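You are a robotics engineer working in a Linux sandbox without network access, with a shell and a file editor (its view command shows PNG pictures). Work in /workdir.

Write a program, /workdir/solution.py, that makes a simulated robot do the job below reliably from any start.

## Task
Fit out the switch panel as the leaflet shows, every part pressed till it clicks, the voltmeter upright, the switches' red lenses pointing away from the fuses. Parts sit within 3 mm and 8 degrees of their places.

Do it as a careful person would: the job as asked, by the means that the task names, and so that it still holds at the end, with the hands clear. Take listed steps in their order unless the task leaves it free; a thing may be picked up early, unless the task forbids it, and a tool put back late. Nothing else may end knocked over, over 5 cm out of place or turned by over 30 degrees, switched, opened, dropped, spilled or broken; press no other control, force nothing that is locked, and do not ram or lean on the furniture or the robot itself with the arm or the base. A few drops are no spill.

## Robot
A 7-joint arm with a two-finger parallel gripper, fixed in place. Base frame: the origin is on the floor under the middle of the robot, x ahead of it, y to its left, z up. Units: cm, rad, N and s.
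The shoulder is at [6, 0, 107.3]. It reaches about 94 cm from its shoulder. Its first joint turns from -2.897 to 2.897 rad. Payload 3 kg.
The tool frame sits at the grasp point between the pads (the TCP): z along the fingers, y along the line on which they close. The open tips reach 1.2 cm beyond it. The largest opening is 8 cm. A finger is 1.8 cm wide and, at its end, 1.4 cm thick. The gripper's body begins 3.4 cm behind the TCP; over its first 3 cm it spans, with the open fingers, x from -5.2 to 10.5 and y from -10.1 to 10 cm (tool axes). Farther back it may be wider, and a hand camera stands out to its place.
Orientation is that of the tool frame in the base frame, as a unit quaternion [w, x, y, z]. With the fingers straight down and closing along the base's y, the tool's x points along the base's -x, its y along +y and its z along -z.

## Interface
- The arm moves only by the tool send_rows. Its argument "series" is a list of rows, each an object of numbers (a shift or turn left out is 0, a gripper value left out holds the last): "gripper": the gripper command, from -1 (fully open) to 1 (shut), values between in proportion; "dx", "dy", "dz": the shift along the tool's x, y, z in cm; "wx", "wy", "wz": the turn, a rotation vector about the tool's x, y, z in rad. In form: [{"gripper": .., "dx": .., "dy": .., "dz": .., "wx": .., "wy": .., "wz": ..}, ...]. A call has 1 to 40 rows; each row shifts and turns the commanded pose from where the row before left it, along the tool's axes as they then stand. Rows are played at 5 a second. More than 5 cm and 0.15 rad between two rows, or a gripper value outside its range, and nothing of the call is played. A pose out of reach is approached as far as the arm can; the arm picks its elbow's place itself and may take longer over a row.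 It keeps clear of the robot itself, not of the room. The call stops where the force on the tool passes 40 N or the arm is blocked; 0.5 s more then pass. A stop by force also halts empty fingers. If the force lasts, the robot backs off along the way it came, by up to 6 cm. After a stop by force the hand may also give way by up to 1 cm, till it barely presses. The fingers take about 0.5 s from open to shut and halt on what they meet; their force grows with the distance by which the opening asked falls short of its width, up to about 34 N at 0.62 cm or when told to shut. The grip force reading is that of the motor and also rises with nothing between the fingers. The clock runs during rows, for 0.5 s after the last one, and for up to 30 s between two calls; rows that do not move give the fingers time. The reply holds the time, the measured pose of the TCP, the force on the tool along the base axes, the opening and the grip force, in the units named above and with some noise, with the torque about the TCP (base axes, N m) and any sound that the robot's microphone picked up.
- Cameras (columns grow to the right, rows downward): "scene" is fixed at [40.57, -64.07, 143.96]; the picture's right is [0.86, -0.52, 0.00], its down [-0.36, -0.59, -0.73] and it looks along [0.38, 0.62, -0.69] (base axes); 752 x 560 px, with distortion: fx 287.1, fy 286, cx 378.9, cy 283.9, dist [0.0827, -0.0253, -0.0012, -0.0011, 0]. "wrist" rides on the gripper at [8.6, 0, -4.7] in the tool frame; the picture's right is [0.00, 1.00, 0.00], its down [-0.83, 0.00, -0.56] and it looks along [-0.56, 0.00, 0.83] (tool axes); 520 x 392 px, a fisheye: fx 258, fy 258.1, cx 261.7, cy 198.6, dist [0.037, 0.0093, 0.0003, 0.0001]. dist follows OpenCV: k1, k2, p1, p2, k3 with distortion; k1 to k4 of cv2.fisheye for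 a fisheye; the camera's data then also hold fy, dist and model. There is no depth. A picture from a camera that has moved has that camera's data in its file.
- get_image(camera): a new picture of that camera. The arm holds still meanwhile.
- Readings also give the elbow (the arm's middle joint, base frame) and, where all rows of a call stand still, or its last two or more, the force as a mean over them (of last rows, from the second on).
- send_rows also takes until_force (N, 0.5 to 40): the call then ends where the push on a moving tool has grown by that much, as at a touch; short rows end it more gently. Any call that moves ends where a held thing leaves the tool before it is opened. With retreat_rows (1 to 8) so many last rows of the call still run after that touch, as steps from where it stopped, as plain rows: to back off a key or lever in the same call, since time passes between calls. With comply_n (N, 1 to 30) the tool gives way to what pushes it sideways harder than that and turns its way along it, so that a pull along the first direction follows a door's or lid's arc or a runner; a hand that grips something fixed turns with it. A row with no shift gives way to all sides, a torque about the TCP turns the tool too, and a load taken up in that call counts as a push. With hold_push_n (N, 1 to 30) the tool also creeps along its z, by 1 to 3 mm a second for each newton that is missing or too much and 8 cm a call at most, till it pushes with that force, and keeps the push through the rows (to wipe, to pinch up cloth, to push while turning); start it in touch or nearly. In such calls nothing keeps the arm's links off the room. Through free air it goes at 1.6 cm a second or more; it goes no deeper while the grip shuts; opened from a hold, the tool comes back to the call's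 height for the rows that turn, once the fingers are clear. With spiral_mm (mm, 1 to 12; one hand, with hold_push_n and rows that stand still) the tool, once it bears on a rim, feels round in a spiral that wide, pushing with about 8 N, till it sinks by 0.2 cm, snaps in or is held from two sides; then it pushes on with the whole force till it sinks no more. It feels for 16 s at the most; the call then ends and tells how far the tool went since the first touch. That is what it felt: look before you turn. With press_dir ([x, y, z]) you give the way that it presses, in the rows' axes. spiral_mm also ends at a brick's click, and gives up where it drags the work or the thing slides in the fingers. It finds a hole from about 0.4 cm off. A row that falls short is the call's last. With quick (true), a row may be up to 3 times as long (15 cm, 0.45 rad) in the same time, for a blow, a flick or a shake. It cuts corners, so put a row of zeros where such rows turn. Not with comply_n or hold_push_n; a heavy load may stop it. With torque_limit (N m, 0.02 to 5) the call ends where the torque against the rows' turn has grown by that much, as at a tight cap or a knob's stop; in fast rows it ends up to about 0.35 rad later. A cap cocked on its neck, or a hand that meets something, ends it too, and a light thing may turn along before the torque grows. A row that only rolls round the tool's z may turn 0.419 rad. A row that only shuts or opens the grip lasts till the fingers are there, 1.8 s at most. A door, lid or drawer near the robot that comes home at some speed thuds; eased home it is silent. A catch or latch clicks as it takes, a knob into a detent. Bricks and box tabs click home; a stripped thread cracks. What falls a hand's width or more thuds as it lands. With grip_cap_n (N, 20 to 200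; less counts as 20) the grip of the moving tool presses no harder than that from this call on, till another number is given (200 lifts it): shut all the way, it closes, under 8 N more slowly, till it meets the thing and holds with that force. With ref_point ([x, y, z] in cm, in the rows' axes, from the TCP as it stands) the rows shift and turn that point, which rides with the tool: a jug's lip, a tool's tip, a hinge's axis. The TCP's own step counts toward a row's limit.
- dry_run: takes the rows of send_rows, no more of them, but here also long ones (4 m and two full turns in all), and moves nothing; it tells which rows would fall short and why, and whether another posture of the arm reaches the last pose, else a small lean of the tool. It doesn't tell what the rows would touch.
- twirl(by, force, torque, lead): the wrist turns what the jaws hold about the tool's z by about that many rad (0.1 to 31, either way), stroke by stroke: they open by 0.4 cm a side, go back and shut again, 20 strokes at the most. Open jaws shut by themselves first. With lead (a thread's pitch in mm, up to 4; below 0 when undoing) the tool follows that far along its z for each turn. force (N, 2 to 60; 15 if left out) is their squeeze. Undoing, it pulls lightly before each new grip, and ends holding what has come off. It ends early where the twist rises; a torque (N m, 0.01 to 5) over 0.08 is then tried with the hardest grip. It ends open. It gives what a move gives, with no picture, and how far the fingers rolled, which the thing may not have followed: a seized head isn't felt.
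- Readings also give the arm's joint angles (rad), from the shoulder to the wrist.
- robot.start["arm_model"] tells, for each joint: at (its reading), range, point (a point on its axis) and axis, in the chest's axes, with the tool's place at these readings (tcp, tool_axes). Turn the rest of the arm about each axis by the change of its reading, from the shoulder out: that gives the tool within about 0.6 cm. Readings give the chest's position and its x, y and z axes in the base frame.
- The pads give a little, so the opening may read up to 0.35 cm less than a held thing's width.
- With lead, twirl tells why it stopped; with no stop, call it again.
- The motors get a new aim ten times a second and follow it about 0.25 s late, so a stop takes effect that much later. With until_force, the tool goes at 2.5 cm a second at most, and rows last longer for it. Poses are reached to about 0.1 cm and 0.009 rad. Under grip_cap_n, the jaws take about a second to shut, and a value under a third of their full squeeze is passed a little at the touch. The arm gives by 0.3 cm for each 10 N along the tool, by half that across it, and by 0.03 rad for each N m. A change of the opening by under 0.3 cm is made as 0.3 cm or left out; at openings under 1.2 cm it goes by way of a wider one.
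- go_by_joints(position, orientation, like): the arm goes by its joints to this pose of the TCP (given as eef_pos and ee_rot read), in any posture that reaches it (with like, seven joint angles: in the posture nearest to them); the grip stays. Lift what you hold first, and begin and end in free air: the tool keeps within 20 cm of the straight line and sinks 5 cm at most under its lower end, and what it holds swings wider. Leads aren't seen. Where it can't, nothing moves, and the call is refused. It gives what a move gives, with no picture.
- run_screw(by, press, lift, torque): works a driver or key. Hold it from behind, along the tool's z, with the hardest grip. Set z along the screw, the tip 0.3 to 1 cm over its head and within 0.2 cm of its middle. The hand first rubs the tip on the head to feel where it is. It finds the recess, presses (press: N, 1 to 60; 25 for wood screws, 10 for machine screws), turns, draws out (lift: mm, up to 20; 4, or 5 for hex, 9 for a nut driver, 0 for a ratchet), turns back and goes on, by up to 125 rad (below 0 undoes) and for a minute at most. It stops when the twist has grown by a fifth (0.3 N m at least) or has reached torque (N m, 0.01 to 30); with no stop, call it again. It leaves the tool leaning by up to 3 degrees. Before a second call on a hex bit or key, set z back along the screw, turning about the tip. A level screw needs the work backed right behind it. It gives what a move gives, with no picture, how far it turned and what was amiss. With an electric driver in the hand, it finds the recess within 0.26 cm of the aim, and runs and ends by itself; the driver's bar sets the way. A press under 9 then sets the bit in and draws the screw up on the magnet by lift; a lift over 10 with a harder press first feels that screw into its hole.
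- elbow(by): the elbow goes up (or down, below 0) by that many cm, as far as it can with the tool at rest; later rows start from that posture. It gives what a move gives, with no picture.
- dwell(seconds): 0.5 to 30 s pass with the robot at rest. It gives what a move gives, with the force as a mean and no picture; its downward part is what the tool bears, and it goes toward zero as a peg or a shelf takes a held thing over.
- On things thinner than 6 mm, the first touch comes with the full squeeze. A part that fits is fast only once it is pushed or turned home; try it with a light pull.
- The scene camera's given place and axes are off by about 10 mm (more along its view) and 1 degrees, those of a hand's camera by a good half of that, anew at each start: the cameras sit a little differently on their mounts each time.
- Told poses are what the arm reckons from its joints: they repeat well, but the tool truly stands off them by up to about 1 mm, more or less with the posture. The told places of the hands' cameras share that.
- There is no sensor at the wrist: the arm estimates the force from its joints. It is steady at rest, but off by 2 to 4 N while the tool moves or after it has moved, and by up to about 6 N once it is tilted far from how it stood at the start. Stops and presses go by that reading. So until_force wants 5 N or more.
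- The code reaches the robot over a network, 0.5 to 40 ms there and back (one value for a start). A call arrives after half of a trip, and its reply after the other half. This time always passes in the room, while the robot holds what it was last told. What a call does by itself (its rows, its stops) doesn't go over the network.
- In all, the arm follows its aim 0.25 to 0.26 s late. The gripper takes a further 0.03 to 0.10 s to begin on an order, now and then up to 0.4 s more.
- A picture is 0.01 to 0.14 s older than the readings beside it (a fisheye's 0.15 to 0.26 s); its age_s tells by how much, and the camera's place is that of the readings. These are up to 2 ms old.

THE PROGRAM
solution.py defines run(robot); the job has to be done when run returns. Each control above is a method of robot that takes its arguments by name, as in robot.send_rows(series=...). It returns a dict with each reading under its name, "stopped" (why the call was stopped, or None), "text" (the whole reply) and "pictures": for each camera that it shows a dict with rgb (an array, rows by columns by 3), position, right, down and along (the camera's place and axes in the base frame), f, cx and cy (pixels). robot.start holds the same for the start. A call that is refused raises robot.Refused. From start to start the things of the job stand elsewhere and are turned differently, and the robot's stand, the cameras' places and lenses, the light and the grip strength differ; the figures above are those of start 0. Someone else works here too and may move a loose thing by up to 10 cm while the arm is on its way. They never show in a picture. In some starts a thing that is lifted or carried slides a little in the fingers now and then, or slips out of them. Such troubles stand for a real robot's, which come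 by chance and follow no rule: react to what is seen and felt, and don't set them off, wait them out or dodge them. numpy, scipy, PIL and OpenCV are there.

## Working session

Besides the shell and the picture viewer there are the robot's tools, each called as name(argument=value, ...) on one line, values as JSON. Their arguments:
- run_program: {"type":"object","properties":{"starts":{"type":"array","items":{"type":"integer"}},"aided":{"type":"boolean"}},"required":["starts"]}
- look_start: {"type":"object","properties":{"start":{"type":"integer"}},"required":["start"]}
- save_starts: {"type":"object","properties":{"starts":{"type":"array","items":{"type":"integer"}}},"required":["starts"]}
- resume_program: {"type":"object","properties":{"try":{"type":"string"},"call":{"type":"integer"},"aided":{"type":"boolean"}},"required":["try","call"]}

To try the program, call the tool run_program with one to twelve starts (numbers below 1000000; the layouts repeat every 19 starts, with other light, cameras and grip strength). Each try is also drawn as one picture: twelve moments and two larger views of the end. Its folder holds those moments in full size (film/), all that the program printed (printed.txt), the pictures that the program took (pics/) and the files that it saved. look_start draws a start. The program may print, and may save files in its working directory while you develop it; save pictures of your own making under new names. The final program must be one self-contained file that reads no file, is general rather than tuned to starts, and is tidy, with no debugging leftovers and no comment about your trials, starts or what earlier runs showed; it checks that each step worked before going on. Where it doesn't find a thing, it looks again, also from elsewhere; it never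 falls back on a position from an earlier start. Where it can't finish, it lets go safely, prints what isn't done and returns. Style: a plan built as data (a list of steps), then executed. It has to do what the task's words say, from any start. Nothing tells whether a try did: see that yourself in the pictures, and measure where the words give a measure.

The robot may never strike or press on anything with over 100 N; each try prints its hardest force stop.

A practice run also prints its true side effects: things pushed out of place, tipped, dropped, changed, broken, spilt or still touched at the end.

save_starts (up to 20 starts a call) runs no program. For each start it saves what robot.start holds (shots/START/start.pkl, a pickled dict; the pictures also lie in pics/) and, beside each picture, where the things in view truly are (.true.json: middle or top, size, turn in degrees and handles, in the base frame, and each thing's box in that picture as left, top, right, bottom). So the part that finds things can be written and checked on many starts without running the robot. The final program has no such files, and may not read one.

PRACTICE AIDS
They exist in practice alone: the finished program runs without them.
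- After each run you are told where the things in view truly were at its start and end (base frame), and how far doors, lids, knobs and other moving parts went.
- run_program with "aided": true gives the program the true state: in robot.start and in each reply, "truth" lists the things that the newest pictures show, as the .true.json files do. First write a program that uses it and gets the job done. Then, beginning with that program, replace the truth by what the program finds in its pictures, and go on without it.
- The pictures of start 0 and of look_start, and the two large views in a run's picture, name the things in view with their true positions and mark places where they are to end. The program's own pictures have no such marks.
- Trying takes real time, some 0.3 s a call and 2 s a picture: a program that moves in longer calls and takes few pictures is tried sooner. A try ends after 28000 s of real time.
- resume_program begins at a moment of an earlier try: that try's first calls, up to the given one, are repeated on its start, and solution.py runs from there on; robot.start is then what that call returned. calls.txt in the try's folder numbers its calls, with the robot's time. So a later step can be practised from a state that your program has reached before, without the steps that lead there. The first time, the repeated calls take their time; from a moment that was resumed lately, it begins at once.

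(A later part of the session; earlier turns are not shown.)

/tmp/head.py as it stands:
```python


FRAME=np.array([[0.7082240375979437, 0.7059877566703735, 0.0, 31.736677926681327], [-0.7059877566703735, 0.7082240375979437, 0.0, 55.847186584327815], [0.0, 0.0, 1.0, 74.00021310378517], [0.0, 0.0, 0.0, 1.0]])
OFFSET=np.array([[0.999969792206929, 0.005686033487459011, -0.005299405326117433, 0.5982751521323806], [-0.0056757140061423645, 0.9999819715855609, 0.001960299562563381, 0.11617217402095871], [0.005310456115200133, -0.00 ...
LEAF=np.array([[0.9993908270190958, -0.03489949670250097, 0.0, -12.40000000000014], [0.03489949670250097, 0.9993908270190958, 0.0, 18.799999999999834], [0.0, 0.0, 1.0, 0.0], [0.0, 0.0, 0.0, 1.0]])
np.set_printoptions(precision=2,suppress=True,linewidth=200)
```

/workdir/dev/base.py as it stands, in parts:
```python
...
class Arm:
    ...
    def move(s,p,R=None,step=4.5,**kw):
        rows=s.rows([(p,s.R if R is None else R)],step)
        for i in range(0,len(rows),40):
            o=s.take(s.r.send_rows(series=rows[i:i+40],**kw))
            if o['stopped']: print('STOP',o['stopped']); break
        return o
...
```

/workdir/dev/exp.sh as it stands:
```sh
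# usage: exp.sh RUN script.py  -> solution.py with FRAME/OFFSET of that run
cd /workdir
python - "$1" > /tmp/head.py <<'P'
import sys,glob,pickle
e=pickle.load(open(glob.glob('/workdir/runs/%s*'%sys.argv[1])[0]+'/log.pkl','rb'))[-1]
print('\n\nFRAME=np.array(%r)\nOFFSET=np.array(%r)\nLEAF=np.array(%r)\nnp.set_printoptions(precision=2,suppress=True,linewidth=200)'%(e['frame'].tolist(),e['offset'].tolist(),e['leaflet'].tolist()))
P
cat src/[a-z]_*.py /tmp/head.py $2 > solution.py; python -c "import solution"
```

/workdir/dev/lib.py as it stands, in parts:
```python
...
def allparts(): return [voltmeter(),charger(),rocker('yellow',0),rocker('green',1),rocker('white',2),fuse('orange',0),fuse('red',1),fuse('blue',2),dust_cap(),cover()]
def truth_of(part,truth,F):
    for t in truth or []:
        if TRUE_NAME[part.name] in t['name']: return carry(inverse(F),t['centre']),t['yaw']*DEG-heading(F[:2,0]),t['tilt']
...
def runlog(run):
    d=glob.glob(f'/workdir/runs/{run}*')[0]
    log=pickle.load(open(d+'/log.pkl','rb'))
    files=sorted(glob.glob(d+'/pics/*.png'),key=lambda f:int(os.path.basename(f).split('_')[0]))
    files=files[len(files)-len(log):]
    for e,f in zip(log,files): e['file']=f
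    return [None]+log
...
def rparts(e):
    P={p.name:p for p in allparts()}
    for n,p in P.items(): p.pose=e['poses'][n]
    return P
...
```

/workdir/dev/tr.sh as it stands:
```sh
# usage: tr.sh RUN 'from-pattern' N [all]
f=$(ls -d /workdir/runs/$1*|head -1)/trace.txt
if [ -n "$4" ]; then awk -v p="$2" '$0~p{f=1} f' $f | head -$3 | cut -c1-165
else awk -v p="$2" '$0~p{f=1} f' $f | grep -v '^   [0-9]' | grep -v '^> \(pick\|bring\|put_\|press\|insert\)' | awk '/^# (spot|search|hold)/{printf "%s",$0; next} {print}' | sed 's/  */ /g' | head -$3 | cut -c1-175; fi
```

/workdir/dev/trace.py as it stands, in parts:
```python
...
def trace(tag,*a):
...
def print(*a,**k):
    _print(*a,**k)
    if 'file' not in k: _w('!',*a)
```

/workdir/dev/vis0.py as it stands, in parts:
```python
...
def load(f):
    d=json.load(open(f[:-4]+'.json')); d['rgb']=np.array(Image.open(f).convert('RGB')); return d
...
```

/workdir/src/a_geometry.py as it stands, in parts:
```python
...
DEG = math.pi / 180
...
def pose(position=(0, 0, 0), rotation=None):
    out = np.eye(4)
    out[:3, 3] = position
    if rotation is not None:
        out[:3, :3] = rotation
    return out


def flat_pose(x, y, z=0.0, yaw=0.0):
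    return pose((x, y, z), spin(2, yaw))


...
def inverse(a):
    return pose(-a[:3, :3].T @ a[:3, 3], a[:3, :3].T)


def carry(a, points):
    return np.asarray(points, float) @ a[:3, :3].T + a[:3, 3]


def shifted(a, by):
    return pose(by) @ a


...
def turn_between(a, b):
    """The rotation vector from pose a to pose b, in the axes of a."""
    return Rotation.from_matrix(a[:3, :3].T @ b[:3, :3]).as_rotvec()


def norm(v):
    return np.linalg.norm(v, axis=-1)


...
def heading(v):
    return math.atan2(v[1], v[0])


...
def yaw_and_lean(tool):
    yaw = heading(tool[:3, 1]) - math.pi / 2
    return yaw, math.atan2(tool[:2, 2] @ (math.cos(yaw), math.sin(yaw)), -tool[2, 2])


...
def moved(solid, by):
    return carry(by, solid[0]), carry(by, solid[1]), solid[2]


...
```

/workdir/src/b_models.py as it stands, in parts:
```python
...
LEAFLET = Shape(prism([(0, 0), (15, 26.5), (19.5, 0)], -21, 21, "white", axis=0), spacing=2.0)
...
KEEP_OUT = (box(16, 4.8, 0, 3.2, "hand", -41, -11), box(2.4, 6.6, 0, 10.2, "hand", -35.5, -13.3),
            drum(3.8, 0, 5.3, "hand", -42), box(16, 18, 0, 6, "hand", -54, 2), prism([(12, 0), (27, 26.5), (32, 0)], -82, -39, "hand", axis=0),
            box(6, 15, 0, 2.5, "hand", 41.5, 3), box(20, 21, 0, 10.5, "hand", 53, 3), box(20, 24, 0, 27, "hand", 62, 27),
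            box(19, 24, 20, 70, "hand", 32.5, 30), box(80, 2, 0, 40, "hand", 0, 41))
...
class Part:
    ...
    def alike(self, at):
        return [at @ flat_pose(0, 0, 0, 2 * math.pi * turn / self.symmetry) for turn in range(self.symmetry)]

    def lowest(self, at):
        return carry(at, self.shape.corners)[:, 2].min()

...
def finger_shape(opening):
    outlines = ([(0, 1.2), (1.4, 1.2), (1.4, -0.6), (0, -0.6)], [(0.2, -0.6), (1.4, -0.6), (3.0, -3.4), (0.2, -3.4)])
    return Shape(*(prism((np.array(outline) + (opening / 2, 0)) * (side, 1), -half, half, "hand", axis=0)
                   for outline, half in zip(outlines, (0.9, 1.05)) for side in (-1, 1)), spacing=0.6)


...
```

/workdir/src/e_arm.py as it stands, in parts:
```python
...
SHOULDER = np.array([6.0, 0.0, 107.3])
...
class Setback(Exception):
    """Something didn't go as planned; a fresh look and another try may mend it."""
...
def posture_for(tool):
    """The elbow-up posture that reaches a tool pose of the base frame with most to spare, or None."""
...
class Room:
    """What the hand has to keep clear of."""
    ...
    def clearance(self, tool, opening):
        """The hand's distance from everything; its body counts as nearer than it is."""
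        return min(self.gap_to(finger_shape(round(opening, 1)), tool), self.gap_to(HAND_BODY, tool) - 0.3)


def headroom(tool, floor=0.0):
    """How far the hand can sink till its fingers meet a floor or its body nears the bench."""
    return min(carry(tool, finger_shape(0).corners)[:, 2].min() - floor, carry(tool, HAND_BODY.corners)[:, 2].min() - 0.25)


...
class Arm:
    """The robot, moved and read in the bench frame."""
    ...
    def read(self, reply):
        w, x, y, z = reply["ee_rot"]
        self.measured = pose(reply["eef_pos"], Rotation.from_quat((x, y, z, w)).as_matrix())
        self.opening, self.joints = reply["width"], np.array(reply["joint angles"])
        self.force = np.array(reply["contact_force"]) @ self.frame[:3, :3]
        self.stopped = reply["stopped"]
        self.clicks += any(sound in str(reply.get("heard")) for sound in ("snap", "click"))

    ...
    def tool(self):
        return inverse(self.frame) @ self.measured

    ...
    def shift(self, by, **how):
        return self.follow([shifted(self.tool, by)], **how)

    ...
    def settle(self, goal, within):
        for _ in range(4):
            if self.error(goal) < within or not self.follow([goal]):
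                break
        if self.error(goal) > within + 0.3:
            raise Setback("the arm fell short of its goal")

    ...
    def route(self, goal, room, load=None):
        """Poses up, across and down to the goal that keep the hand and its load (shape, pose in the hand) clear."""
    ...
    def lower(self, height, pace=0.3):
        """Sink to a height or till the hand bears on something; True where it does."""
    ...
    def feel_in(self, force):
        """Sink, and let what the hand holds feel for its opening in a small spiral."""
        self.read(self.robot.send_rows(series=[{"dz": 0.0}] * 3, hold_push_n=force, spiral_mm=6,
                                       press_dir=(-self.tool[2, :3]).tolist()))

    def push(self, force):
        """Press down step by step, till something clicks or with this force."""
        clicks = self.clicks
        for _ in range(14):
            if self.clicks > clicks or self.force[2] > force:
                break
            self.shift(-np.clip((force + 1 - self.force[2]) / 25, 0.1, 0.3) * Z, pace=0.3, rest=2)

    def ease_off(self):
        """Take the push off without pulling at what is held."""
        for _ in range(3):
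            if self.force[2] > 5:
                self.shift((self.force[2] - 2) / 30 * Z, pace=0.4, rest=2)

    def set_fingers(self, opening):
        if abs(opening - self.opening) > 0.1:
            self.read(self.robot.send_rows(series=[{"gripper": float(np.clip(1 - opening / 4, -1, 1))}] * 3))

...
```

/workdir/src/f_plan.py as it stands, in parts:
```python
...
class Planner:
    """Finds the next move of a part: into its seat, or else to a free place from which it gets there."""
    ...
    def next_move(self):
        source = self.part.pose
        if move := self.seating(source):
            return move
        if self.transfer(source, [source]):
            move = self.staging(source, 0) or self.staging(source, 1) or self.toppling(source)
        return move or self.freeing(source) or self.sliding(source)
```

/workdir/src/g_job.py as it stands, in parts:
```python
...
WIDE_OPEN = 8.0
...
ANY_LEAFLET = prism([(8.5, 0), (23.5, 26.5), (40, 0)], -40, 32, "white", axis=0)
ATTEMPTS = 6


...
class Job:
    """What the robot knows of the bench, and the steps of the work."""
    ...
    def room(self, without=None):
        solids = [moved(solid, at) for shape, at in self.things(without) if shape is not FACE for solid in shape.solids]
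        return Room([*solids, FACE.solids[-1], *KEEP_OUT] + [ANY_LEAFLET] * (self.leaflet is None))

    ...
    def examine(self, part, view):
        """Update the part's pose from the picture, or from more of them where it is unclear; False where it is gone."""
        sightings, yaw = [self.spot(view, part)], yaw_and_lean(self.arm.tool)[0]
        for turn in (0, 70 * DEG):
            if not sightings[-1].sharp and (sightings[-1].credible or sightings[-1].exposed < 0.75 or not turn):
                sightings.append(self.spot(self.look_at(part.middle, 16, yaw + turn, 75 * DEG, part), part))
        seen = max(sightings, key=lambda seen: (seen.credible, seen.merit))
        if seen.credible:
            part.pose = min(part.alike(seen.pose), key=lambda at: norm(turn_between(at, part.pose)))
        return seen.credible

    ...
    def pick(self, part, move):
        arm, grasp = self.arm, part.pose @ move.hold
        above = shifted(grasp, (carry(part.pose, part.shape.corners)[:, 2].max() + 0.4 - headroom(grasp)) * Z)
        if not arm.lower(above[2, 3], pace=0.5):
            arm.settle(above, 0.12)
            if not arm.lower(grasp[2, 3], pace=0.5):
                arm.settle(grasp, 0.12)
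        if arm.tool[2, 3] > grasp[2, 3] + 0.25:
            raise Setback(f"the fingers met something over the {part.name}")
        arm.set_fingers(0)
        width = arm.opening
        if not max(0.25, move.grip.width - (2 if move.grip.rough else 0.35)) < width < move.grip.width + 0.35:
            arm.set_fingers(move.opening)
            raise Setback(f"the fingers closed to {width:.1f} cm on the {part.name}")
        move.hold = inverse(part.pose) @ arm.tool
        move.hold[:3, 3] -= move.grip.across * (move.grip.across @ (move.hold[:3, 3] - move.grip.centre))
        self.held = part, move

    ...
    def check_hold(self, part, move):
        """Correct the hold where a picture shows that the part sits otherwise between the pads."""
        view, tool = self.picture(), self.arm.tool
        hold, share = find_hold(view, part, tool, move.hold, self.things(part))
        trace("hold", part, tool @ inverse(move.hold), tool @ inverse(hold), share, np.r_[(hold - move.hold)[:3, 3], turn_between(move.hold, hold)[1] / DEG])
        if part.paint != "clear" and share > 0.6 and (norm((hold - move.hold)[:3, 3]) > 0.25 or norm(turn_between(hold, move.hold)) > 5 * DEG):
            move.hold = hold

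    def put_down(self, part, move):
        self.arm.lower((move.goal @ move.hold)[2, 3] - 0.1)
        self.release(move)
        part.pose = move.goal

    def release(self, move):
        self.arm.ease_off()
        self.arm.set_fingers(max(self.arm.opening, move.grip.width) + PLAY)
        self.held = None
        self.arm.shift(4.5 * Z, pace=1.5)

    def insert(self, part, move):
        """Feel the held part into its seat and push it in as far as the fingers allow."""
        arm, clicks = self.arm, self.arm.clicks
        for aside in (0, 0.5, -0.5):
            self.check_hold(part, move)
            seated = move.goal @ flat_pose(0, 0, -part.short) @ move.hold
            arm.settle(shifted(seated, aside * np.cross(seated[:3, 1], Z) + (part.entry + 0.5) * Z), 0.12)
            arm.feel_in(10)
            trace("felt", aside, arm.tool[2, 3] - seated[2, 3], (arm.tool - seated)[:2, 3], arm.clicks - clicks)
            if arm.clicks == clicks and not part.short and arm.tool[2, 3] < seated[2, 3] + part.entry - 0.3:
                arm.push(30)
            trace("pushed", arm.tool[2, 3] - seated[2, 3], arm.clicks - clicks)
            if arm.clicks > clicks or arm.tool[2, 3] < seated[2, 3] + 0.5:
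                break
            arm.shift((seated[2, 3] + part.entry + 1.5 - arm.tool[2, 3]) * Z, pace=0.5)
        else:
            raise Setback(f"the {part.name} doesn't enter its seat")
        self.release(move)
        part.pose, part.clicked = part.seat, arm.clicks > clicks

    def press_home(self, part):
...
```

```bash
cd /workdir; cat > dev/x3.py <<'E'
def tr(robot,arm,tag,name='red blade'):
    o=robot.get_image(camera='wrist')
    t=[t for t in o['truth'] if name in t['name']]
    print(tag,arm.tool[:3,3],arm.force.round(1),t and (carry(inverse(FRAME),t[0]['centre']),t[0]['tilt'],t[0]['yaw']),(arm.stopped or '')[:20],arm.clicks)
def run(robot):
    arm=Arm(robot); arm.frame=FRAME
    T=shifted(arm.tool,(0.0,-0.24,0))
    def poke(u,v):
        arm.settle(shifted(T,(u,v,0)),0.05)
        arm.lower(T[2,3]-1.0,pace=0.12)
        z=arm.tool[2,3]
        arm.push(14)
        tr(robot,arm,f'poke {u} {v} touch {z:.2f} gain {z-arm.tool[2,3]:.2f}')
        if z-arm.tool[2,3]>0.15: return True
        arm.shift((T[2,3]-arm.tool[2,3])*Z,pace=0.3)
    for u,v in SEQ:
        if poke(u,v): break
    arm.ease_off(); arm.set_fingers(2.7); arm.shift(3*Z); tr(robot,arm,'end')
SEQ=((0.45,0),(0.35,0),(0.25,0),(-0.4,0),(-0.3,0),(0,0.55),(0,0.4),(0,0.3),(0,0.2))
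E
sh dev/exp.sh 033_start8 dev/x3.py
```

```text
(no output)
```

resume_program(try="033_start8", call=498, aided=true)

```text
start 8: the program ran to its end; ended at 697 s after 46 calls; force stops 0; side effects: none; picture: runs/037_start8/film.png
truly, at the start (base frame, cm): battery voltmeter middle [4.7, 78.4, 75.4], turned -76.0 degrees; round charger middle [26.2, 45.9, 75.7], turned 94.0 degrees; yellow rocker switch middle [45.2, 39.6, 75.2], turned -135.0 degrees; green rocker switch middle [48.2, 46.2, 75.2], turned -68.0 degrees; white rocker switch middle [40.4, 28.9, 75.2], turned 1.0 degrees; orange blade fuse middle [31.3, 72.8, 74.3], turned -166.0 degrees; red blade fuse middle [44.9, 55.4, 74.3], turned -65.0 degrees; blue blade fuse middle [6.2, 61.0, 74.3], turned -175.0 degrees; clear fuse cover middle [31.3, 35.7, 75.2], turned 124.0 degrees; black dust cap middle [17.4, 74.2, 75.0], turned -64.0 degrees; walnut wedge middle [58.8, 27.0, 75.1], turned 45.0 degrees; black divider middle [66.1, 25.8, 77.6], turned 45.0 degrees; switch panel fascia middle [31.8, 55.9, 78.2], turned -45.0 degrees; walnut wedge middle [65.2, 33.4, 75.1], turned 45.0 degrees; birch side panel middle [70.0, 21.9, 79.5], turned 45.0 degrees
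truly, at the end (base frame, cm): battery voltmeter middle [29.2, 62.3, 77.7], turned -45.0 degrees; round charger middle [25.5, 58.6, 77.5], turned -45.0 degrees; yellow rocker switch middle [32.9, 58.1, 77.9], turned -45.0 degrees; green rocker switch middle [35.7, 55.3, 77.9], turned -45.0 degrees; white rocker switch middle [38.6, 52.4, 77.9], turned -45.0 degrees; orange blade fuse middle [31.3, 72.8, 74.3], turned -166.0 degrees; red blade fuse middle [33.3, 53.4, 79.2], turned -45.0 degrees; blue blade fuse middle [34.5, 48.3, 79.4], turned -45.0 degrees; clear fuse cover middle [31.3, 35.7, 75.2], turned 124.0 degrees; black dust cap middle [17.4, 74.2, 75.0], turned -64.0 degrees; switch panel fascia middle [31.8, 55.8, 78.2], turned -45.0 degrees; leaflet middle [42.6, 84.6, 87.3], turned -43.0 degrees; walnut wedge middle [58.8, 27.0, 75.1], turned 45.0 degrees; swivel spout middle [-2.7, 71.6, 79.3], turned -45.0 degrees
poke 0.45 0 touch 7.17 gain 0.02 [ 3.72 -2.25  7.15] [-0.1 -2.8 15.5] (array([ 3.75, -3.39,  6.  ]), 2, -45.0)  0
poke 0.35 0 touch 7.16 gain 0.05 [ 3.49 -2.18  7.11] [ 0.1 -1.3 15. ] (array([ 3.54, -3.32,  6.  ]), 3, -45.0)  0
poke 0.25 0 touch 7.11 gain 0.03 [ 3.45 -2.22  7.08] [ 0.9 -1.8 14.3] (array([ 3.54, -3.32,  6.  ]), 4, -45.0)  0
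poke -0.4 0 touch 7.13 gain 0.17 [ 2.8  -2.04  6.96] [ 1.6 -1.3 16.3] (array([ 2.83, -3.32,  6.  ]), 12, -44.0)  0
end [ 2.74 -2.39  9.88] [ 0.1 -0.9 -1.1] (array([ 2.83, -0.63,  5.2 ]), 180, -45.0)  0
```

```bash
cd /workdir; cat > /tmp/a.py <<'E'
exec(open('/workdir/dev/lib.py').read())
for d in sorted(glob.glob('/workdir/runs/02[5-9]*')+glob.glob('/workdir/runs/03[0-3]*')):
    if not os.path.exists(d+'/log.pkl'): continue
    log=pickle.load(open(d+'/log.pkl','rb'))
    for e in log:
        if e.get('held') and 'fuse' in e['held'][0] and 'cover' not in e['held'][0]:
            p=[p for p in allparts() if p.name==e['held'][0]][0]
            t=truth_of(p,e['truth'],e['frame'])
            if not t: continue
            tool=inverse(e['frame'])@e['measured']; at=tool@inverse(e['held'][1])
            err=t[0]-carry(at,p.shape.middle); yaw,lean=yaw_and_lean(tool)
            f=[carry(inverse(e['frame']),t['centre']) for t in e['truth'] if 'fascia' in t['name']]
            h=np.array([math.cos(yaw),math.sin(yaw),0])
            print(d[-11:],p.name[:4],'yaw %4.0f lean %.0f'%(yaw/DEG,lean/DEG),'U %.2f fwd %.2f z %.2f'%(err[0],err@h,err[2]),'tilt',t[2],'fascia',f and f[0].round(2),'hold',e['held'][1][:3,3].round(2),'z %.1f'%tool[2,3])
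E
python /tmp/a.py
```

```text
/028_start1 blue yaw   90 lean 37 U -0.11 fwd 0.16 z 0.14 tilt 1 fascia [-0.02  0.01  4.2 ] hold [0.   1.27 1.94] z 10.0
/028_start1 blue yaw   89 lean 37 U -0.13 fwd 0.20 z 0.07 tilt 2 fascia [ 5.5  -2.82  5.5 ] hold [0.   1.3  1.86] z 9.9
/028_start1 blue yaw   88 lean 37 U -0.13 fwd 0.13 z 0.05 tilt 1 fascia [ 5.5  -2.82  5.6 ] hold [0.   1.3  1.86] z 7.8
/028_start1 blue yaw -267 lean 37 U -0.10 fwd 0.23 z 0.15 tilt 6 fascia [ 5.92 -2.11  5.5 ] hold [0.   1.3  1.86] z 7.8
/028_start1 blue yaw   90 lean 37 U -0.11 fwd 0.19 z 0.11 tilt 1 fascia [ 5.64 -1.4   5.5 ] hold [0.   1.23 1.97] z 10.1
/028_start1 blue yaw -270 lean 38 U -0.08 fwd 0.29 z 0.13 tilt 11 fascia [ 5.92 -0.13  5.2 ] hold [0.   1.23 1.97] z 7.7
/028_start1 blue yaw   85 lean 36 U -0.06 fwd 0.42 z 0.19 tilt 18 fascia [5.92 0.01 4.8 ] hold [0.   1.23 1.97] z 7.8
/032_start1 blue yaw   90 lean 37 U -0.05 fwd 0.20 z 0.15 tilt 1 fascia [-0.1  -0.07  4.2 ] hold [0.   1.3  1.96] z 10.2
/032_start1 red  yaw -270 lean 43 U -0.11 fwd 0.18 z -0.01 tilt 2 fascia [-0.03  0.01  4.2 ] hold [0.   1.36 1.9 ] z 10.0
/032_start1 oran yaw -270 lean 38 U -0.16 fwd 0.06 z 0.05 tilt 2 fascia [-0.03  0.01  4.2 ] hold [0.   1.3  1.92] z 10.1
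/033_start3 blue yaw   90 lean 37 U 0.03 fwd -0.09 z -0.15 tilt 1 fascia [-0.04 -0.    4.2 ] hold [0.   1.34 1.9 ] z 10.0
/033_start3 red  yaw   90 lean 38 U -0.00 fwd -0.07 z -0.10 tilt 2 fascia [-0.04 -0.    4.2 ] hold [0.   1.24 1.94] z 10.2
/033_start3 red  yaw   88 lean 38 U -0.00 fwd -0.06 z -0.12 tilt 3 fascia [-0.04 -0.    4.2 ] hold [0.   1.24 1.94] z 8.5
/033_start3 red  yaw   90 lean 38 U -0.01 fwd -0.10 z -0.14 tilt 1 fascia [-0.04 -0.    4.2 ] hold [0.   1.29 1.95] z 10.1
/033_start3 oran yaw  -90 lean 37 U -0.00 fwd -0.02 z -0.19 tilt 1 fascia [-0.04 -0.    4.2 ] hold [0.   1.36 1.91] z 9.9
/033_start6 blue yaw -270 lean 42 U -0.01 fwd -0.10 z 0.05 tilt 1 fascia [ 0.  -0.   4.2] hold [0.   1.31 1.93] z 10.0
/033_start6 red  yaw   90 lean 37 U -0.03 fwd -0.04 z -0.02 tilt 1 fascia [ 0.  -0.   4.2] hold [0.   1.33 1.94] z 10.0
/033_start6 oran yaw -270 lean 42 U 0.05 fwd -0.08 z -0.07 tilt 3 fascia [ 0.  -0.   4.2] hold [0.   1.29 1.92] z 10.1
/033_start7 blue yaw   90 lean 43 U 0.03 fwd -0.09 z -0.15 tilt 1 fascia [-0.01 -0.08  4.2 ] hold [0.   1.33 1.9 ] z 10.0
/033_start7 red  yaw -270 lean 37 U -0.06 fwd -0.07 z -0.05 tilt 2 fascia [-0.01 -0.08  4.2 ] hold [0.   1.25 1.87] z 9.9
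/033_start7 oran yaw   90 lean 42 U 0.05 fwd 0.02 z -0.18 tilt 2 fascia [ 0.09 -0.08  4.2 ] hold [0.   1.39 1.86] z 10.0
/033_start7 oran yaw -269 lean 43 U -0.00 fwd -0.17 z -0.19 tilt 10 fascia [-0.01 -0.18  4.2 ] hold [0.   1.39 1.86] z 8.0
/033_start8 blue yaw  -90 lean 37 U 0.11 fwd -0.19 z -0.21 tilt 3 fascia [0.01 0.08 4.2 ] hold [0.   1.31 1.86] z 9.9
/033_start8 red  yaw  -90 lean 37 U 0.08 fwd -0.26 z -0.20 tilt 1 fascia [0.08 0.01 4.2 ] hold [0.   1.31 1.9 ] z 9.9
/033_start8 red  yaw  -90 lean 37 U 0.03 fwd -0.20 z -0.09 tilt 1 fascia [0.08 0.01 4.2 ] hold [0.   1.33 1.9 ] z 9.9
/033_start8 red  yaw  -91 lean 37 U -0.02 fwd -0.19 z -0.19 tilt 2 fascia [0.08 0.01 4.2 ] hold [0.   1.33 1.9 ] z 10.0
/033_start8 red  yaw  -90 lean 37 U 0.03 fwd -0.24 z -0.16 tilt 2 fascia [-0.06  0.01  4.2 ] hold [0.   1.3  1.88] z 10.1
```

```bash
cd /workdir; python - <<'E'
import re
def sub(f,a,b):
    s=open(f).read(); assert s.count(a)==1,(f,a,s.count(a)); open(f,'w').write(s.replace(a,b))
f='src/e_arm.py'
sub(f,'''        """Press down step by step, till something clicks or with this force."""
        clicks = self.clicks
''','''        """Press down step by step, till something clicks or with this force; a leaning hand would give way backward."""
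        clicks, down = self.clicks, self.tool[:3, 2] * (0.25, 0.25, 0) - Z
''')
sub(f,"self.shift(-np.clip((force + 1 - self.force[2]) / 25, 0.1, 0.3) * Z, pace=0.3, rest=2)","self.shift(np.clip((force + 1 - self.force[2]) / 25, 0.1, 0.3) * down, pace=0.4, rest=2)")
f='src/g_job.py'
sub(f,'''            part.pose = min(part.alike(seen.pose), key=lambda at: norm(turn_between(at, part.pose)))
''','''            nearest = min(part.alike(seen.pose), key=lambda at: norm(turn_between(at, part.pose)))
            part.pose = nearest if norm(turn_between(nearest, part.pose)) < 0.5 else seen.pose
''')
sub(f,'''        arm, grasp = self.arm, part.pose @ move.hold
        above = shifted(grasp, (carry(part.pose, part.shape.corners)[:, 2].max() + 0.4 - headroom(grasp)) * Z)
        if not arm.lower(above[2, 3], pace=0.5):
            arm.settle(above, 0.12)
            if not arm.lower(grasp[2, 3], pace=0.5):
                arm.settle(grasp, 0.12)
        if arm.tool[2, 3] > grasp[2, 3] + 0.25:
            raise Setback(f"the fingers met something over the {part.name}")
        arm.set_fingers(0)
''','''        """Take the part; where the fingertips have to skim the floor, they first feel for its true height."""
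        arm, grasp, bias = self.arm, part.pose @ move.hold, 0.0
        above = shifted(grasp, (carry(part.pose, part.shape.corners)[:, 2].max() + 0.4 - headroom(grasp)) * Z)
        skim = carry(grasp, finger_shape(0).corners)[:, 2].min() - part.lowest(part.pose)
        blocked = arm.lower(above[2, 3], pace=0.5)
        if not blocked:
            arm.settle(above, 0.12)
            if skim > 0.2:
                blocked = arm.lower(grasp[2, 3], pace=0.5) and arm.tool[2, 3] > grasp[2, 3] + 0.25
            elif arm.lower(grasp[2, 3] - skim - 0.6, pace=0.2):
                bias = arm.tool[2, 3] - grasp[2, 3] + skim
                blocked = bias > 0.38
        trace("skim", skim, bias)
        if blocked:
            raise Setback(f"the fingers met something over the {part.name}")
        arm.settle(shifted(grasp, bias * Z), 0.08)
        arm.set_fingers(0)
''')
sub(f,"move.hold = inverse(part.pose) @ arm.tool\n","move.hold = inverse(part.pose) @ shifted(arm.tool, -bias * Z)\n")
sub(f,'''        self.arm.lower((move.goal @ move.hold)[2, 3] - 0.1)
        self.release(move)
''','''        if self.arm.lower((move.goal @ move.hold)[2, 3] - 0.5):
            self.arm.shift(0.15 * Z)
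        self.release(move)
''')
sub(f,'''        arm, clicks = self.arm, self.arm.clicks
        for aside in (0, 0.5, -0.5):
            self.check_hold(part, move)
            seated = move.goal @ flat_pose(0, 0, -part.short) @ move.hold
            arm.settle(shifted(seated, aside * np.cross(seated[:3, 1], Z) + (part.entry + 0.5) * Z), 0.12)
            arm.feel_in(10)
            trace("felt", aside, arm.tool[2, 3] - seated[2, 3], (arm.tool - seated)[:2, 3], arm.clicks - clicks)
            if arm.clicks == clicks and not part.short and arm.tool[2, 3] < seated[2, 3] + part.entry - 0.3:
                arm.push(30)
            trace("pushed", arm.tool[2, 3] - seated[2, 3], arm.clicks - clicks)
            if arm.clicks > clicks or arm.tool[2, 3] < seated[2, 3] + 0.5:
                break
            arm.shift((seated[2, 3] + part.entry + 1.5 - arm.tool[2, 3]) * Z, pace=0.5)
        else:
            raise Setback(f"the {part.name} doesn't enter its seat")
        self.release(move)
        part.pose, part.clicked = part.seat, arm.clicks > clicks
''','''        clicks = self.arm.clicks
        if not (self.poke_in if part.short else self.spiral_in)(part, move):
            raise Setback(f"the {part.name} doesn't enter its seat")
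        self.release(move)
        part.pose, part.clicked = part.seat, self.arm.clicks > clicks

    def spiral_in(self, part, move):
        """Find the opening with a spiral and push the part home; False where it stays on the rim."""
        arm, clicks = self.arm, self.arm.clicks
        for ahead in (0, 0.5, -0.5):
            self.check_hold(part, move)
            seated = move.goal @ move.hold
            arm.settle(shifted(seated, ahead * np.cross(seated[:3, 1], Z) + (part.entry + 0.5) * Z), 0.12)
            arm.feel_in(10)
            trace("felt", ahead, arm.tool[2, 3] - seated[2, 3], (arm.tool - seated)[:2, 3], arm.clicks - clicks)
            if arm.clicks == clicks and arm.tool[2, 3] < seated[2, 3] + part.entry - 0.3:
                arm.push(30)
            trace("pushed", arm.tool[2, 3] - seated[2, 3], arm.clicks - clicks)
            if arm.clicks > clicks or arm.tool[2, 3] < seated[2, 3] + 0.5:
                return True
            arm.shift((seated[2, 3] + part.entry + 1.5 - arm.tool[2, 3]) * Z, pace=0.5)
        return False

    def poke_in(self, part, move):
        """Find the slot with straight pushes, as rubbing would swing the part between the pads; False where none sinks in."""
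        arm = self.arm
        self.check_hold(part, move)
        on_rim = move.goal @ flat_pose(0, 0, part.entry - part.short) @ move.hold
        for aside, ahead in POKES:
            above = shifted(on_rim, aside * on_rim[:3, 1] + ahead * np.cross(on_rim[:3, 1], Z) + 0.6 * Z)
            arm.settle(above, 0.06)
            if not arm.lower(on_rim[2, 3] - 0.8, pace=0.12):
                return False
            touch = arm.tool[:3, 3]
            arm.push(11)
            trace("poke", aside, ahead, touch - on_rim[:3, 3], arm.tool[:3, 3] - touch, arm.force)
            if norm((arm.tool[:3, 3] - touch)[:2]) > 0.25:
                break
            if arm.tool[2, 3] < touch[2] - 0.12:
                arm.push(16)
                trace("poked", arm.tool[:3, 3] - touch, arm.force)
                return True
            arm.shift((above[2, 3] - arm.tool[2, 3] + 0.2) * Z, pace=0.3)
        arm.shift(1.5 * Z, pace=0.3)
        return False
''')
sub(f,"ATTEMPTS = 6\n","POKES = ((0, 0), (0.15, 0), (-0.15, 0), (0, 0.33), (0, -0.33), (0.3, 0), (-0.3, 0), (0.15, -0.33), (-0.15, -0.33),\n         (0.15, 0.33), (-0.15, 0.33))\nATTEMPTS = 6\n")
E
sh dev/tr.sh 033_start13 'white' 70 | tail -50
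```

```text
# search voltmeter [ 5.65 -19.1 1.4 ] yaw -12.3 true-est [-0.05 0.02 0. ] tyaw -12 tilt 0
# plan voltmeter final w4.88 o6.28 rough False merit 4.0 pick [-102.52 0. ] place [-90. 0.] at [-6.4 2.7 2.3] hold [0. 0. 3.43]
# spot voltmeter [sup 13.5 col 0.31 edge 0.84 exp 1.00] [ 5.61 -19.13 1.4 ] yaw -12.3 true-est [-0. 0.04 0. ] tyaw -12 tilt 0
# hold voltmeter [-6.38 2.68 7.08] yaw 0.2 true-est [0.11 0.02 0.02] tyaw -0 tilt 0 
 [-6.38 2.52 6.96] yaw 0.2 true-est [0.11 0.18 0.14] tyaw -0 tilt 0 0.68 [ 0. 0.18 0.11 -0.56]
# felt 0 0.05 [-0.05 -0.04] 1
# pushed 0.05 1
> approach white switch
# plan white switch stage w3.7 o5.10 rough False merit 3.0 pick [-267.53 10. ] place [45. 10.] at [21.58 13.42 1.03] hold [0.27 0. 1.92]
# plan white switch stage w3.7 o5.10 rough False merit 3.0 pick [-267.53 20. ] place [45. 20.] at [21.58 13.42 1.03] hold [0.37 0. 1.93]
# 110 dry row 4, 5, 6, 7, 8, 9, 10, 11 (row 4: joint 7 at its end (1 is at the shoulder); short by 1.3 cm and 0.14 rad; another po
# plan white switch stage w4.34 o5.74 rough False merit 3.0 pick [-177.53 -40. ] place [-270. -40.] at [28. -8. 1.03] hold [ 0.36 -0. 2.73]
# plan white switch stage w4.34 o5.74 rough False merit 3.0 pick [ 2.47 40. ] place [90. 40.] at [ 28. -12. 1.03] hold [ 1.39 -0. 2.82]
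# plan white switch stage w4.34 o5.74 rough False merit 2.8 pick [-177.53 -30. ] place [-270. -30.] at [28. -8. 1.03] hold [ 0.85 -0. 2.77]
# plan white switch stage w4.34 o5.74 rough False merit 2.2 pick [ 2.47 30. ] place [90. 30.] at [ 28. -12. 1.03] hold [ 1.25 -0. 2.81]
# plan white switch stage w4.34 o5.74 rough False merit 1.3 pick [-177.53 -50. ] place [-45. -50.] at [ 29.42 -11.42 1.03] hold [ 0.82 -0. 2.77]
# plan white switch stage w4.750823916693436 o6.15 rough True merit 2.2 pick [-105. -20.] place [-105. -20.] at [21. 11.91 1.03] hold [ 0.36 -0.01 2. ]
# plan white switch stage w4.467992647177312 o5.87 rough True merit 2.0 pick [-165. -20.] place [-165. -20.] at [21. 11.91 1.03] hold [0.36 0.16 2.08]
# plan white switch stage w5.08106361686843 o6.48 rough True merit 2.0 pick [-150. -20.] place [-150. -20.] at [21. 11.91 1.03] hold [ 0.36 -0.02 2.03]
! Setback: there is no way to take the white switch.
> recover
> approach white switch
# plan white switch stage w4.750823916693436 o6.15 rough True merit 1.8 pick [75. 10.] place [75. 10.] at [21. 11.91 1.03] hold [ 0.27 -0.01 1.99]
# plan white switch stage w5.348546351063636 o6.75 rough True merit 1.9 pick [-120. -20.] place [-120. -20.] at [21. 11.91 1.03] hold [ 0.36 -0.01 2.02]
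# plan white switch stage w4.750823916693436 o6.15 rough True merit 1.9 pick [-105. -30.] place [-105. -30.] at [21. 11.91 1.03] hold [ 0.42 -0.01 2.01]
# plan white switch stage w5.39595445303707 o6.80 rough True merit 1.9 pick [-135. -20.] place [-135. -20.] at [21. 11.91 1.03] hold [ 0.36 -0.02 2.02]
# plan white switch stage w4.750823916693436 o6.15 rough True merit 1.8 pick [-105. -10.] place [-105. -10.] at [21. 11.91 1.03] hold [ 0.27 -0.01 1.99]
# plan white switch stage w4.067182710011744 o5.47 rough True merit 1.7 pick [-255. 10.] place [-255. 10.] at [21. 11.91 1.03] hold [0.28 0.05 1.8 ]
# plan white switch stage w4.467992647177312 o5.87 rough True merit 1.7 pick [-165. -30.] place [-165. -30.] at [21. 11.91 1.03] hold [0.41 0.16 2.08]
# plan white switch stage w5.08106361686843 o6.48 rough True merit 1.7 pick [-150. -30.] place [-150. -30.] at [21. 11.91 1.03] hold [ 0.41 -0.02 2.03]
# plan white switch stage w5.348546351063636 o6.75 rough True merit 1.5 pick [-120. -10.] place [-120. -10.] at [21. 11.91 1.03] hold [ 0.26 -0.01 2.02]
# plan white switch stage w5.348546351063636 o6.75 rough True merit 1.6 pick [-120. -30.] place [-120. -30.] at [21. 11.91 1.03] hold [ 0.41 -0.01 2.03]
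! Setback: there is no way to take the white switch.
> recover
> approach white switch
# plan white switch stage w5.348546351063636 o6.75 rough True merit 1.5 pick [60. 10.] place [60. 10.] at [21. 11.91 1.03] hold [ 0.26 -0.01 2.02]
# plan white switch stage w5.39595445303707 o6.80 rough True merit 1.6 pick [-135. -30.] place [-135. -30.] at [21. 11.91 1.03] hold [ 0.41 -0.02 2.03]
# plan white switch stage w4.810517991303985 o6.21 rough True merit 1.3 pick [-240. 20.] place [-240. 20.] at [21. 11.91 1.03] hold [0.38 0.11 1.83]
# plan white switch stage w5.39595445303707 o6.80 rough True merit 1.3 pick [-135. -10.] place [-135. -10.] at [21. 11.91 1.03] hold [ 0.26 -0.02 2.02]
# plan white switch stage w5.39595445303707 o6.80 rough True merit 1.1 pick [45. 10.] place [45. 10.] at [21. 11.91 1.03] hold [ 0.26 -0.02 2.02]
# plan white switch stage w4.810517991303985 o6.21 rough True merit 1.1 pick [-240. 30.] place [-240. 30.] at [21. 11.91 1.03] hold [0.43 0.11 1.83]
# plan white switch stage w4.810517991303985 o6.21 rough True merit 1.1 pick [-240. 40.] place [-240. 40.] at [21. 11.91 1.03] hold [1.46 0.11 1.92]
# plan white switch stage w4.067182710011744 o5.47 rough True merit 1.1 pick [-255. 20.] place [-255. 20.] at [21. 11.91 1.03] hold [0.88 0.05 1.85]
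# plan white switch stage w5.39595445303707 o6.80 rough True merit 0.8 pick [-135. -40.] place [-135. -40.] at [21. 11.91 1.03] hold [ 0.42 -0.02 2.03]
# plan white switch stage w5.142216376106844 o6.54 rough True merit 0.8 pick [-45. -30.] place [-45. -30.] at [21. 11.91 1.03] hold [0.42 0.11 1.93]
! Setback: there is no way to take the white switch.
> recover
> approach white switch
# plan white switch stage w4.750823916693436 o6.15 rough True merit 0.8 pick [75. 20.] place [75. 20.] at [21. 11.91 1.03] hold [ 0.86 -0.01 2.04]
# plan white switch stage w5.142216376106844 o6.54 rough True merit 0.8 pick [-225. 30.] place [-225. 30.] at [21. 11.91 1.03] hold [0.42 0.11 1.93]
```

```bash
cd /workdir; export OMP_NUM_THREADS=1 OPENBLAS_NUM_THREADS=1; cat dev/evalplan.py; cat > /tmp/a.py <<'E'
exec(open('/workdir/dev/lib.py').read())
for run in ('033_start13','033_start16'):
    L=runlog(run); e=L[-1]
    P=rparts(e); print(run,len(L),'frame',e['frame'][:3,3],heading(e['frame'][:2,0])/DEG,'leaflet',e['leaflet'][:3,3],heading(e['leaflet'][:2,0])/DEG,'tool',(inverse(e['frame'])@e['measured'])[:3,3],np.array(yaw_and_lean(inverse(e['frame'])@e['measured']))/DEG,e['opening'])
    print('shoulder',carry(inverse(e['frame']),SHOULDER))
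    for n,p in P.items(): print('  ',n,p.pose is not None and p.middle)
E
python /tmp/a.py
```

```text
exec(open('/workdir/dev/lib.py').read())
C=cal()
ORDER=['charger','voltmeter','white switch','green switch','yellow switch','blue fuse','red fuse','orange fuse','dust cap','fuse cover']
class FA(Arm):
    def __init__(s,F): s.frame=F; s.out_of_reach=[]
def one(s):
    found=pickle.load(open('/workdir/dev/found%d.pkl'%s,'rb')); arm=FA(C[s][0])
    parts={p.name:p for p in allparts()}
    for n,p in parts.items(): p.pose=found[n]
    out='%d'%s;t0=time.time()
    for n in ORDER:
        p=parts[n]
        room=Room([*CRADLE.solids,FACE.solids[-1],*RACK.solids,*KEEP_OUT,moved(LEAFLET.solids[0],found['leaflet'])]+[moved(x,q.pose) for q in parts.values() if q is not p for x in q.shape.solids])
        out+=' '+n[:3]+':'
        for k in range(4):
            m=Planner(arm,room,p).next_move()
            if not m: out+='NONE%s'%p.middle.round(1); break
            out+='%.1f'%m.merit+('S' if m.grip is None else 'R'*m.grip.rough)+('' if m.final else '>'); p.pose=m.goal
            if m.final: break
        p.pose=p.seat
    return out+' [%.0fs]'%(time.time()-t0)
import multiprocessing as mp
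cv2.setNumThreads(1)
with mp.Pool(2) as P:
    for o in P.imap(one,range(19)): print(o,flush=True)
033_start13 22 frame [56.52  38.161 74.   ] -44.967092422803354 leaflet [-14.8  15.2   0. ] -2.0 tool [20.473 14.016  6.57 ] [-135.04   -49.903] 7.98
shoulder [ -8.775 -62.702  33.3  ]
   voltmeter [-6.4    2.7    3.695]
   charger [-6.4  -2.5   3.51]
   yellow switch [21.346  0.113  1.204]
   green switch [  6.285 -10.529   1.204]
   white switch [20.532 13.982  1.204]
   orange fuse [-19.456  -8.11    0.244]
   red fuse [-10.91  -18.198   0.244]
   blue fuse [ 5.953 11.29   0.244]
   dust cap [-32.95   -4.174   1.05 ]
   fuse cover [ 18.278 -14.871   1.24 ]
033_start16 30 frame [42.361 45.231 74.   ] -44.96360801727456 leaflet [-14.   16.4   0. ] -6.0 tool [12.138 17.916 16.57 ] [70.256 10.489] 8.0
shoulder [  6.236 -57.698  33.3  ]
   voltmeter [-6.4    2.7    3.695]
   charger [-6.4  -2.5   3.51]
   yellow switch [25.701 -9.362  1.204]
   green switch [20.403  4.642  1.204]
   white switch [15.268 26.354  1.204]
   orange fuse [-20.063 -12.799   0.244]
   red fuse [  4.964 -18.435   0.244]
   blue fuse [-19.014  -3.33    0.244]
   dust cap [-32.863   5.072   1.05 ]
   fuse cover [ 10.039 -11.663   1.24 ]
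```

View /workdir/runs/033_start16/film.png

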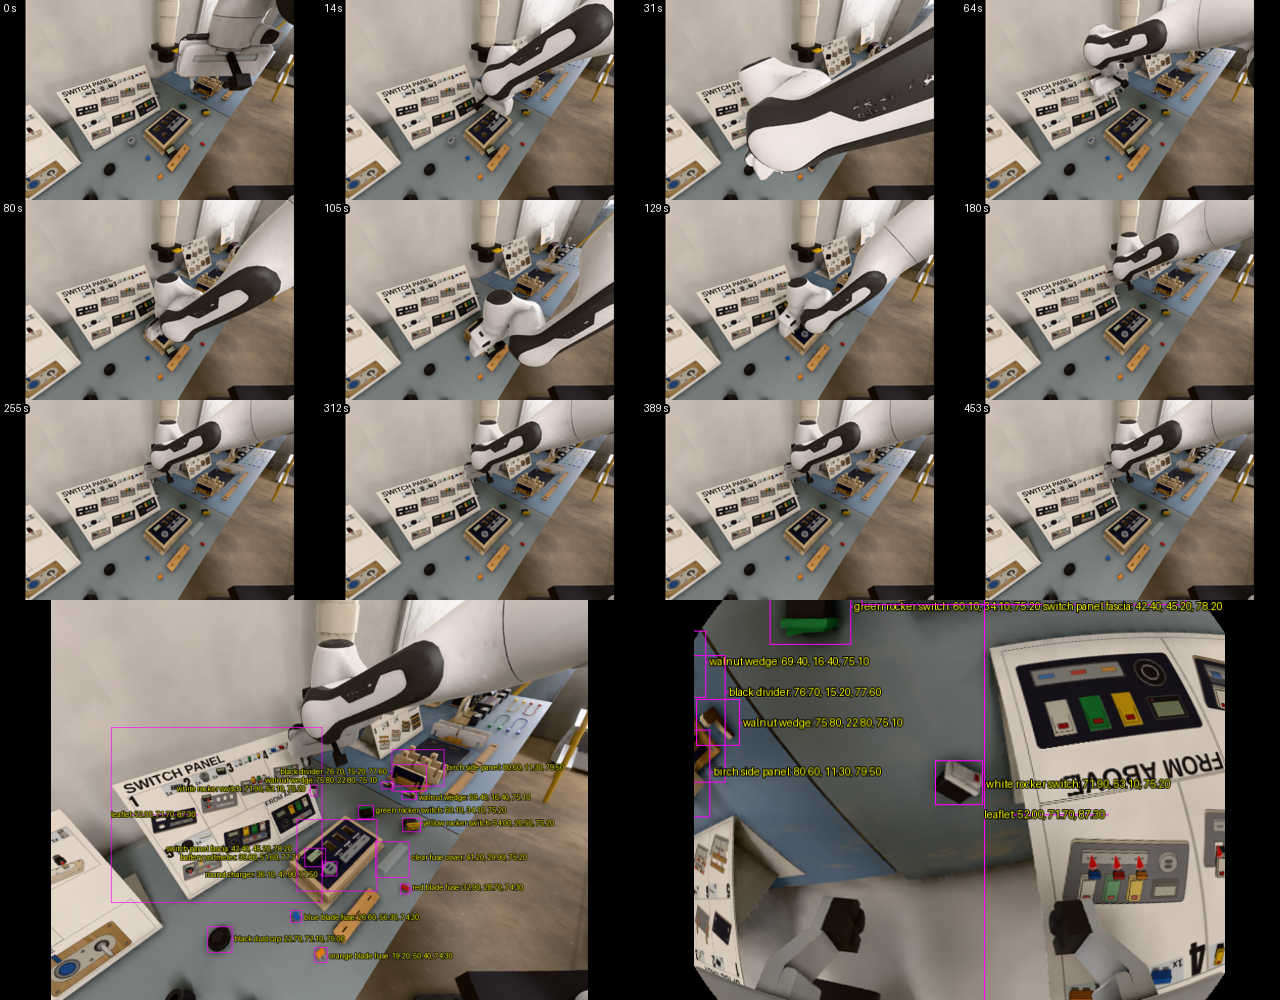

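```bash
cd /workdir; export OMP_NUM_THREADS=1 OPENBLAS_NUM_THREADS=1; grep -n -A22 'approach white' runs/033_start13/trace.txt | head -40 | cut -c1-140 | grep -v plan; cat > dev/fake.py <<'E'
exec(open('/workdir/dev/lib.py').read())
def trace(*a): pass
class FR:
    def dry_run(s,**k): return {}
def fakejob(e):
    job=Job.__new__(Job); arm=job.arm=Arm.__new__(Arm); arm.robot=FR(); arm.frame=e['frame']; arm.measured=e['measured']; arm.opening=e['opening']; arm.out_of_reach=[]; arm.clicks=0
    po=posture_for(e['measured']); arm.joints=po.joints if po else np.zeros(7)
    P=rparts(e); job.parts=list(P.values()); job.leaflet=e['leaflet']; job.offset=e['offset']; job.held=None
    return job,P
def yl(t): return (np.array(yaw_and_lean(t))/DEG).round()
E
cat > /tmp/a.py <<'E'
exec(open('/workdir/dev/fake.py').read())
L=runlog('033_start13'); e=L[-1]; job,P=fakejob(e); arm=job.arm; room=job.room()
for dz in (0,1.5,3,6,10,15): 
    t=shifted(arm.tool,dz*Z); print(dz,room.clearance(t,8.0),headroom(t),[round(Room([s]).clearance(t,8),1) for s in KEEP_OUT],Room([moved(LEAFLET.solids[0],job.leaflet)]).clearance(t,8))
for k in (18,19,20,21): print(k,(inverse(L[k]['frame'])@L[k]['measured'])[:3,3],yl(inverse(L[k]['frame'])@L[k]['measured']))
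E
python /tmp/a.py
```

```text
141:> approach white switch
144-# 110 dry row 4, 5, 6, 7, 8, 9, 10, 11 (row 4: joint 7 at its end (1 is at the shoulder); short by 1.3 cm and 0.14 rad; another po
153-! Setback: there is no way to take the white switch.
154-> recover
155-   111 t210 r1 [-6.48  2.61 14.24] F[-0.5 -0.4  0.1] w5.78  
156:> approach white switch
167-! Setback: there is no way to take the white switch.
168-> recover
169-   112 t240 r1 [-6.45  2.6  18.2 ] F[-1.4 -1.3 -0.2] w5.78  
170:> approach white switch
0 2.002909260873042 5.102337649299679 [np.float64(32.6), np.float64(33.9), np.float64(39.4), np.float64(45.6), np.float64(38.6), np.float64(11.4), np.float64(15.9), np.float64(24.9), np.float64(2.2), np.float64(19.4)] 2.002909260873042
1.5 2.096339762519837 6.602337649299679 [np.float64(32.6), np.float64(33.9), np.float64(39.4), np.float64(45.6), np.float64(38.6), np.float64(11.4), np.float64(15.9), np.float64(24.9), np.float64(2.1), np.float64(19.4)] 2.5296203494947624
3 2.0483647950588617 8.10233764929968 [np.float64(32.6), np.float64(33.9), np.float64(39.4), np.float64(45.6), np.float64(38.6), np.float64(11.4), np.float64(15.9), np.float64(24.9), np.float64(2.0), np.float64(19.4)] 2.94414324259633
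6 2.00108073626415 11.10233764929968 [np.float64(32.6), np.float64(33.9), np.float64(39.4), np.float64(45.6), np.float64(38.6), np.float64(12.4), np.float64(15.9), np.float64(24.9), np.float64(2.0), np.float64(19.4)] 3.680621097316222
10 1.975562355327323 15.10233764929968 [np.float64(32.6), np.float64(33.9), np.float64(39.4), np.float64(45.6), np.float64(38.6), np.float64(13.5), np.float64(15.9), np.float64(24.9), np.float64(2.0), np.float64(19.4)] 4.585322735211806
15 1.9718096522483772 20.102337649299677 [np.float64(33.6), np.float64(33.9), np.float64(39.4), np.float64(45.6), np.float64(38.6), np.float64(17.6), np.float64(15.9), np.float64(24.9), np.float64(2.0), np.float64(19.4)] 6.924965349301008
18 [  5.661 -18.248   9.84 ] [90. -9.]
19 [  5.597 -19.132   7.89 ] [-103.    0.]
20 [-6.362  2.69   9.08 ] [-90.  -0.]
21 [20.473 14.016  6.57 ] [-135.  -50.]
```

```bash
cd /workdir; export OMP_NUM_THREADS=1 OPENBLAS_NUM_THREADS=1; cat > /tmp/a.py <<'E'
exec(open('/workdir/dev/fake.py').read())
L=runlog('033_start13'); e=dict(L[-1]); e['measured']=L[20]['measured']; e['opening']=5.78; job,P=fakejob(e); arm=job.arm; room=job.room(); part=P['white switch']
arm.measured=arm.frame@shifted(arm.tool,(0,0,1.2))
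for k in range(4):
    t0=time.time(); pl=Planner(arm,job.room(part),part); move=pl.next_move(); t1=time.time()
    grasp=part.pose@move.hold
    hovers = [shifted(grasp, rise * Z) for rise in (4.5, 6, 8, 10)]
    print(yl(grasp),[(round(headroom(t),1),round(room.clearance(t,8),1)) for t in hovers],'plan %.1f'%(t1-t0))
    hover = next((tool for tool in hovers if headroom(tool) > 4.4 and room.clearance(tool, WIDE_OPEN) > 0.8), None)
    if hover is not None:
        r=arm.route(hover,room); print('  route',r and len(r),'%.1f'%(time.time()-t1), [round(Room([s]).clearance(shifted(hover,dz*Z),8),1) for s in KEEP_OUT[8:9] for dz in (0,5,10)])
    arm.out_of_reach.append(grasp)
E
python /tmp/a.py
```

```text
[-268.   10.] [(np.float64(4.6), np.float64(1.0)), (np.float64(6.1), np.float64(1.0)), (np.float64(8.1), np.float64(0.1)), (np.float64(10.1), np.float64(-0.2))] plan 7.6
  route None 3.8 [np.float64(1.0), np.float64(-0.1), np.float64(-0.8)]
[-268.   20.] [(np.float64(4.6), np.float64(2.1)), (np.float64(6.1), np.float64(2.1)), (np.float64(8.1), np.float64(1.5)), (np.float64(10.1), np.float64(0.8))] plan 5.6
  route 28 1.2 [np.float64(2.4), np.float64(0.9), np.float64(0.2)]
[-178.  -40.] [(np.float64(4.6), np.float64(1.3)), (np.float64(6.1), np.float64(1.3)), (np.float64(8.1), np.float64(1.3)), (np.float64(10.1), np.float64(1.3))] plan 6.6
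  route None 1.7 [np.float64(1.3), np.float64(1.3), np.float64(1.3)]
[ 2. 40.] [(np.float64(4.6), np.float64(1.7)), (np.float64(6.1), np.float64(2.1)), (np.float64(8.1), np.float64(1.7)), (np.float64(10.1), np.float64(0.6))] plan 6.2
  route None 1.8 [np.float64(2.9), np.float64(0.8), np.float64(0.5)]
```

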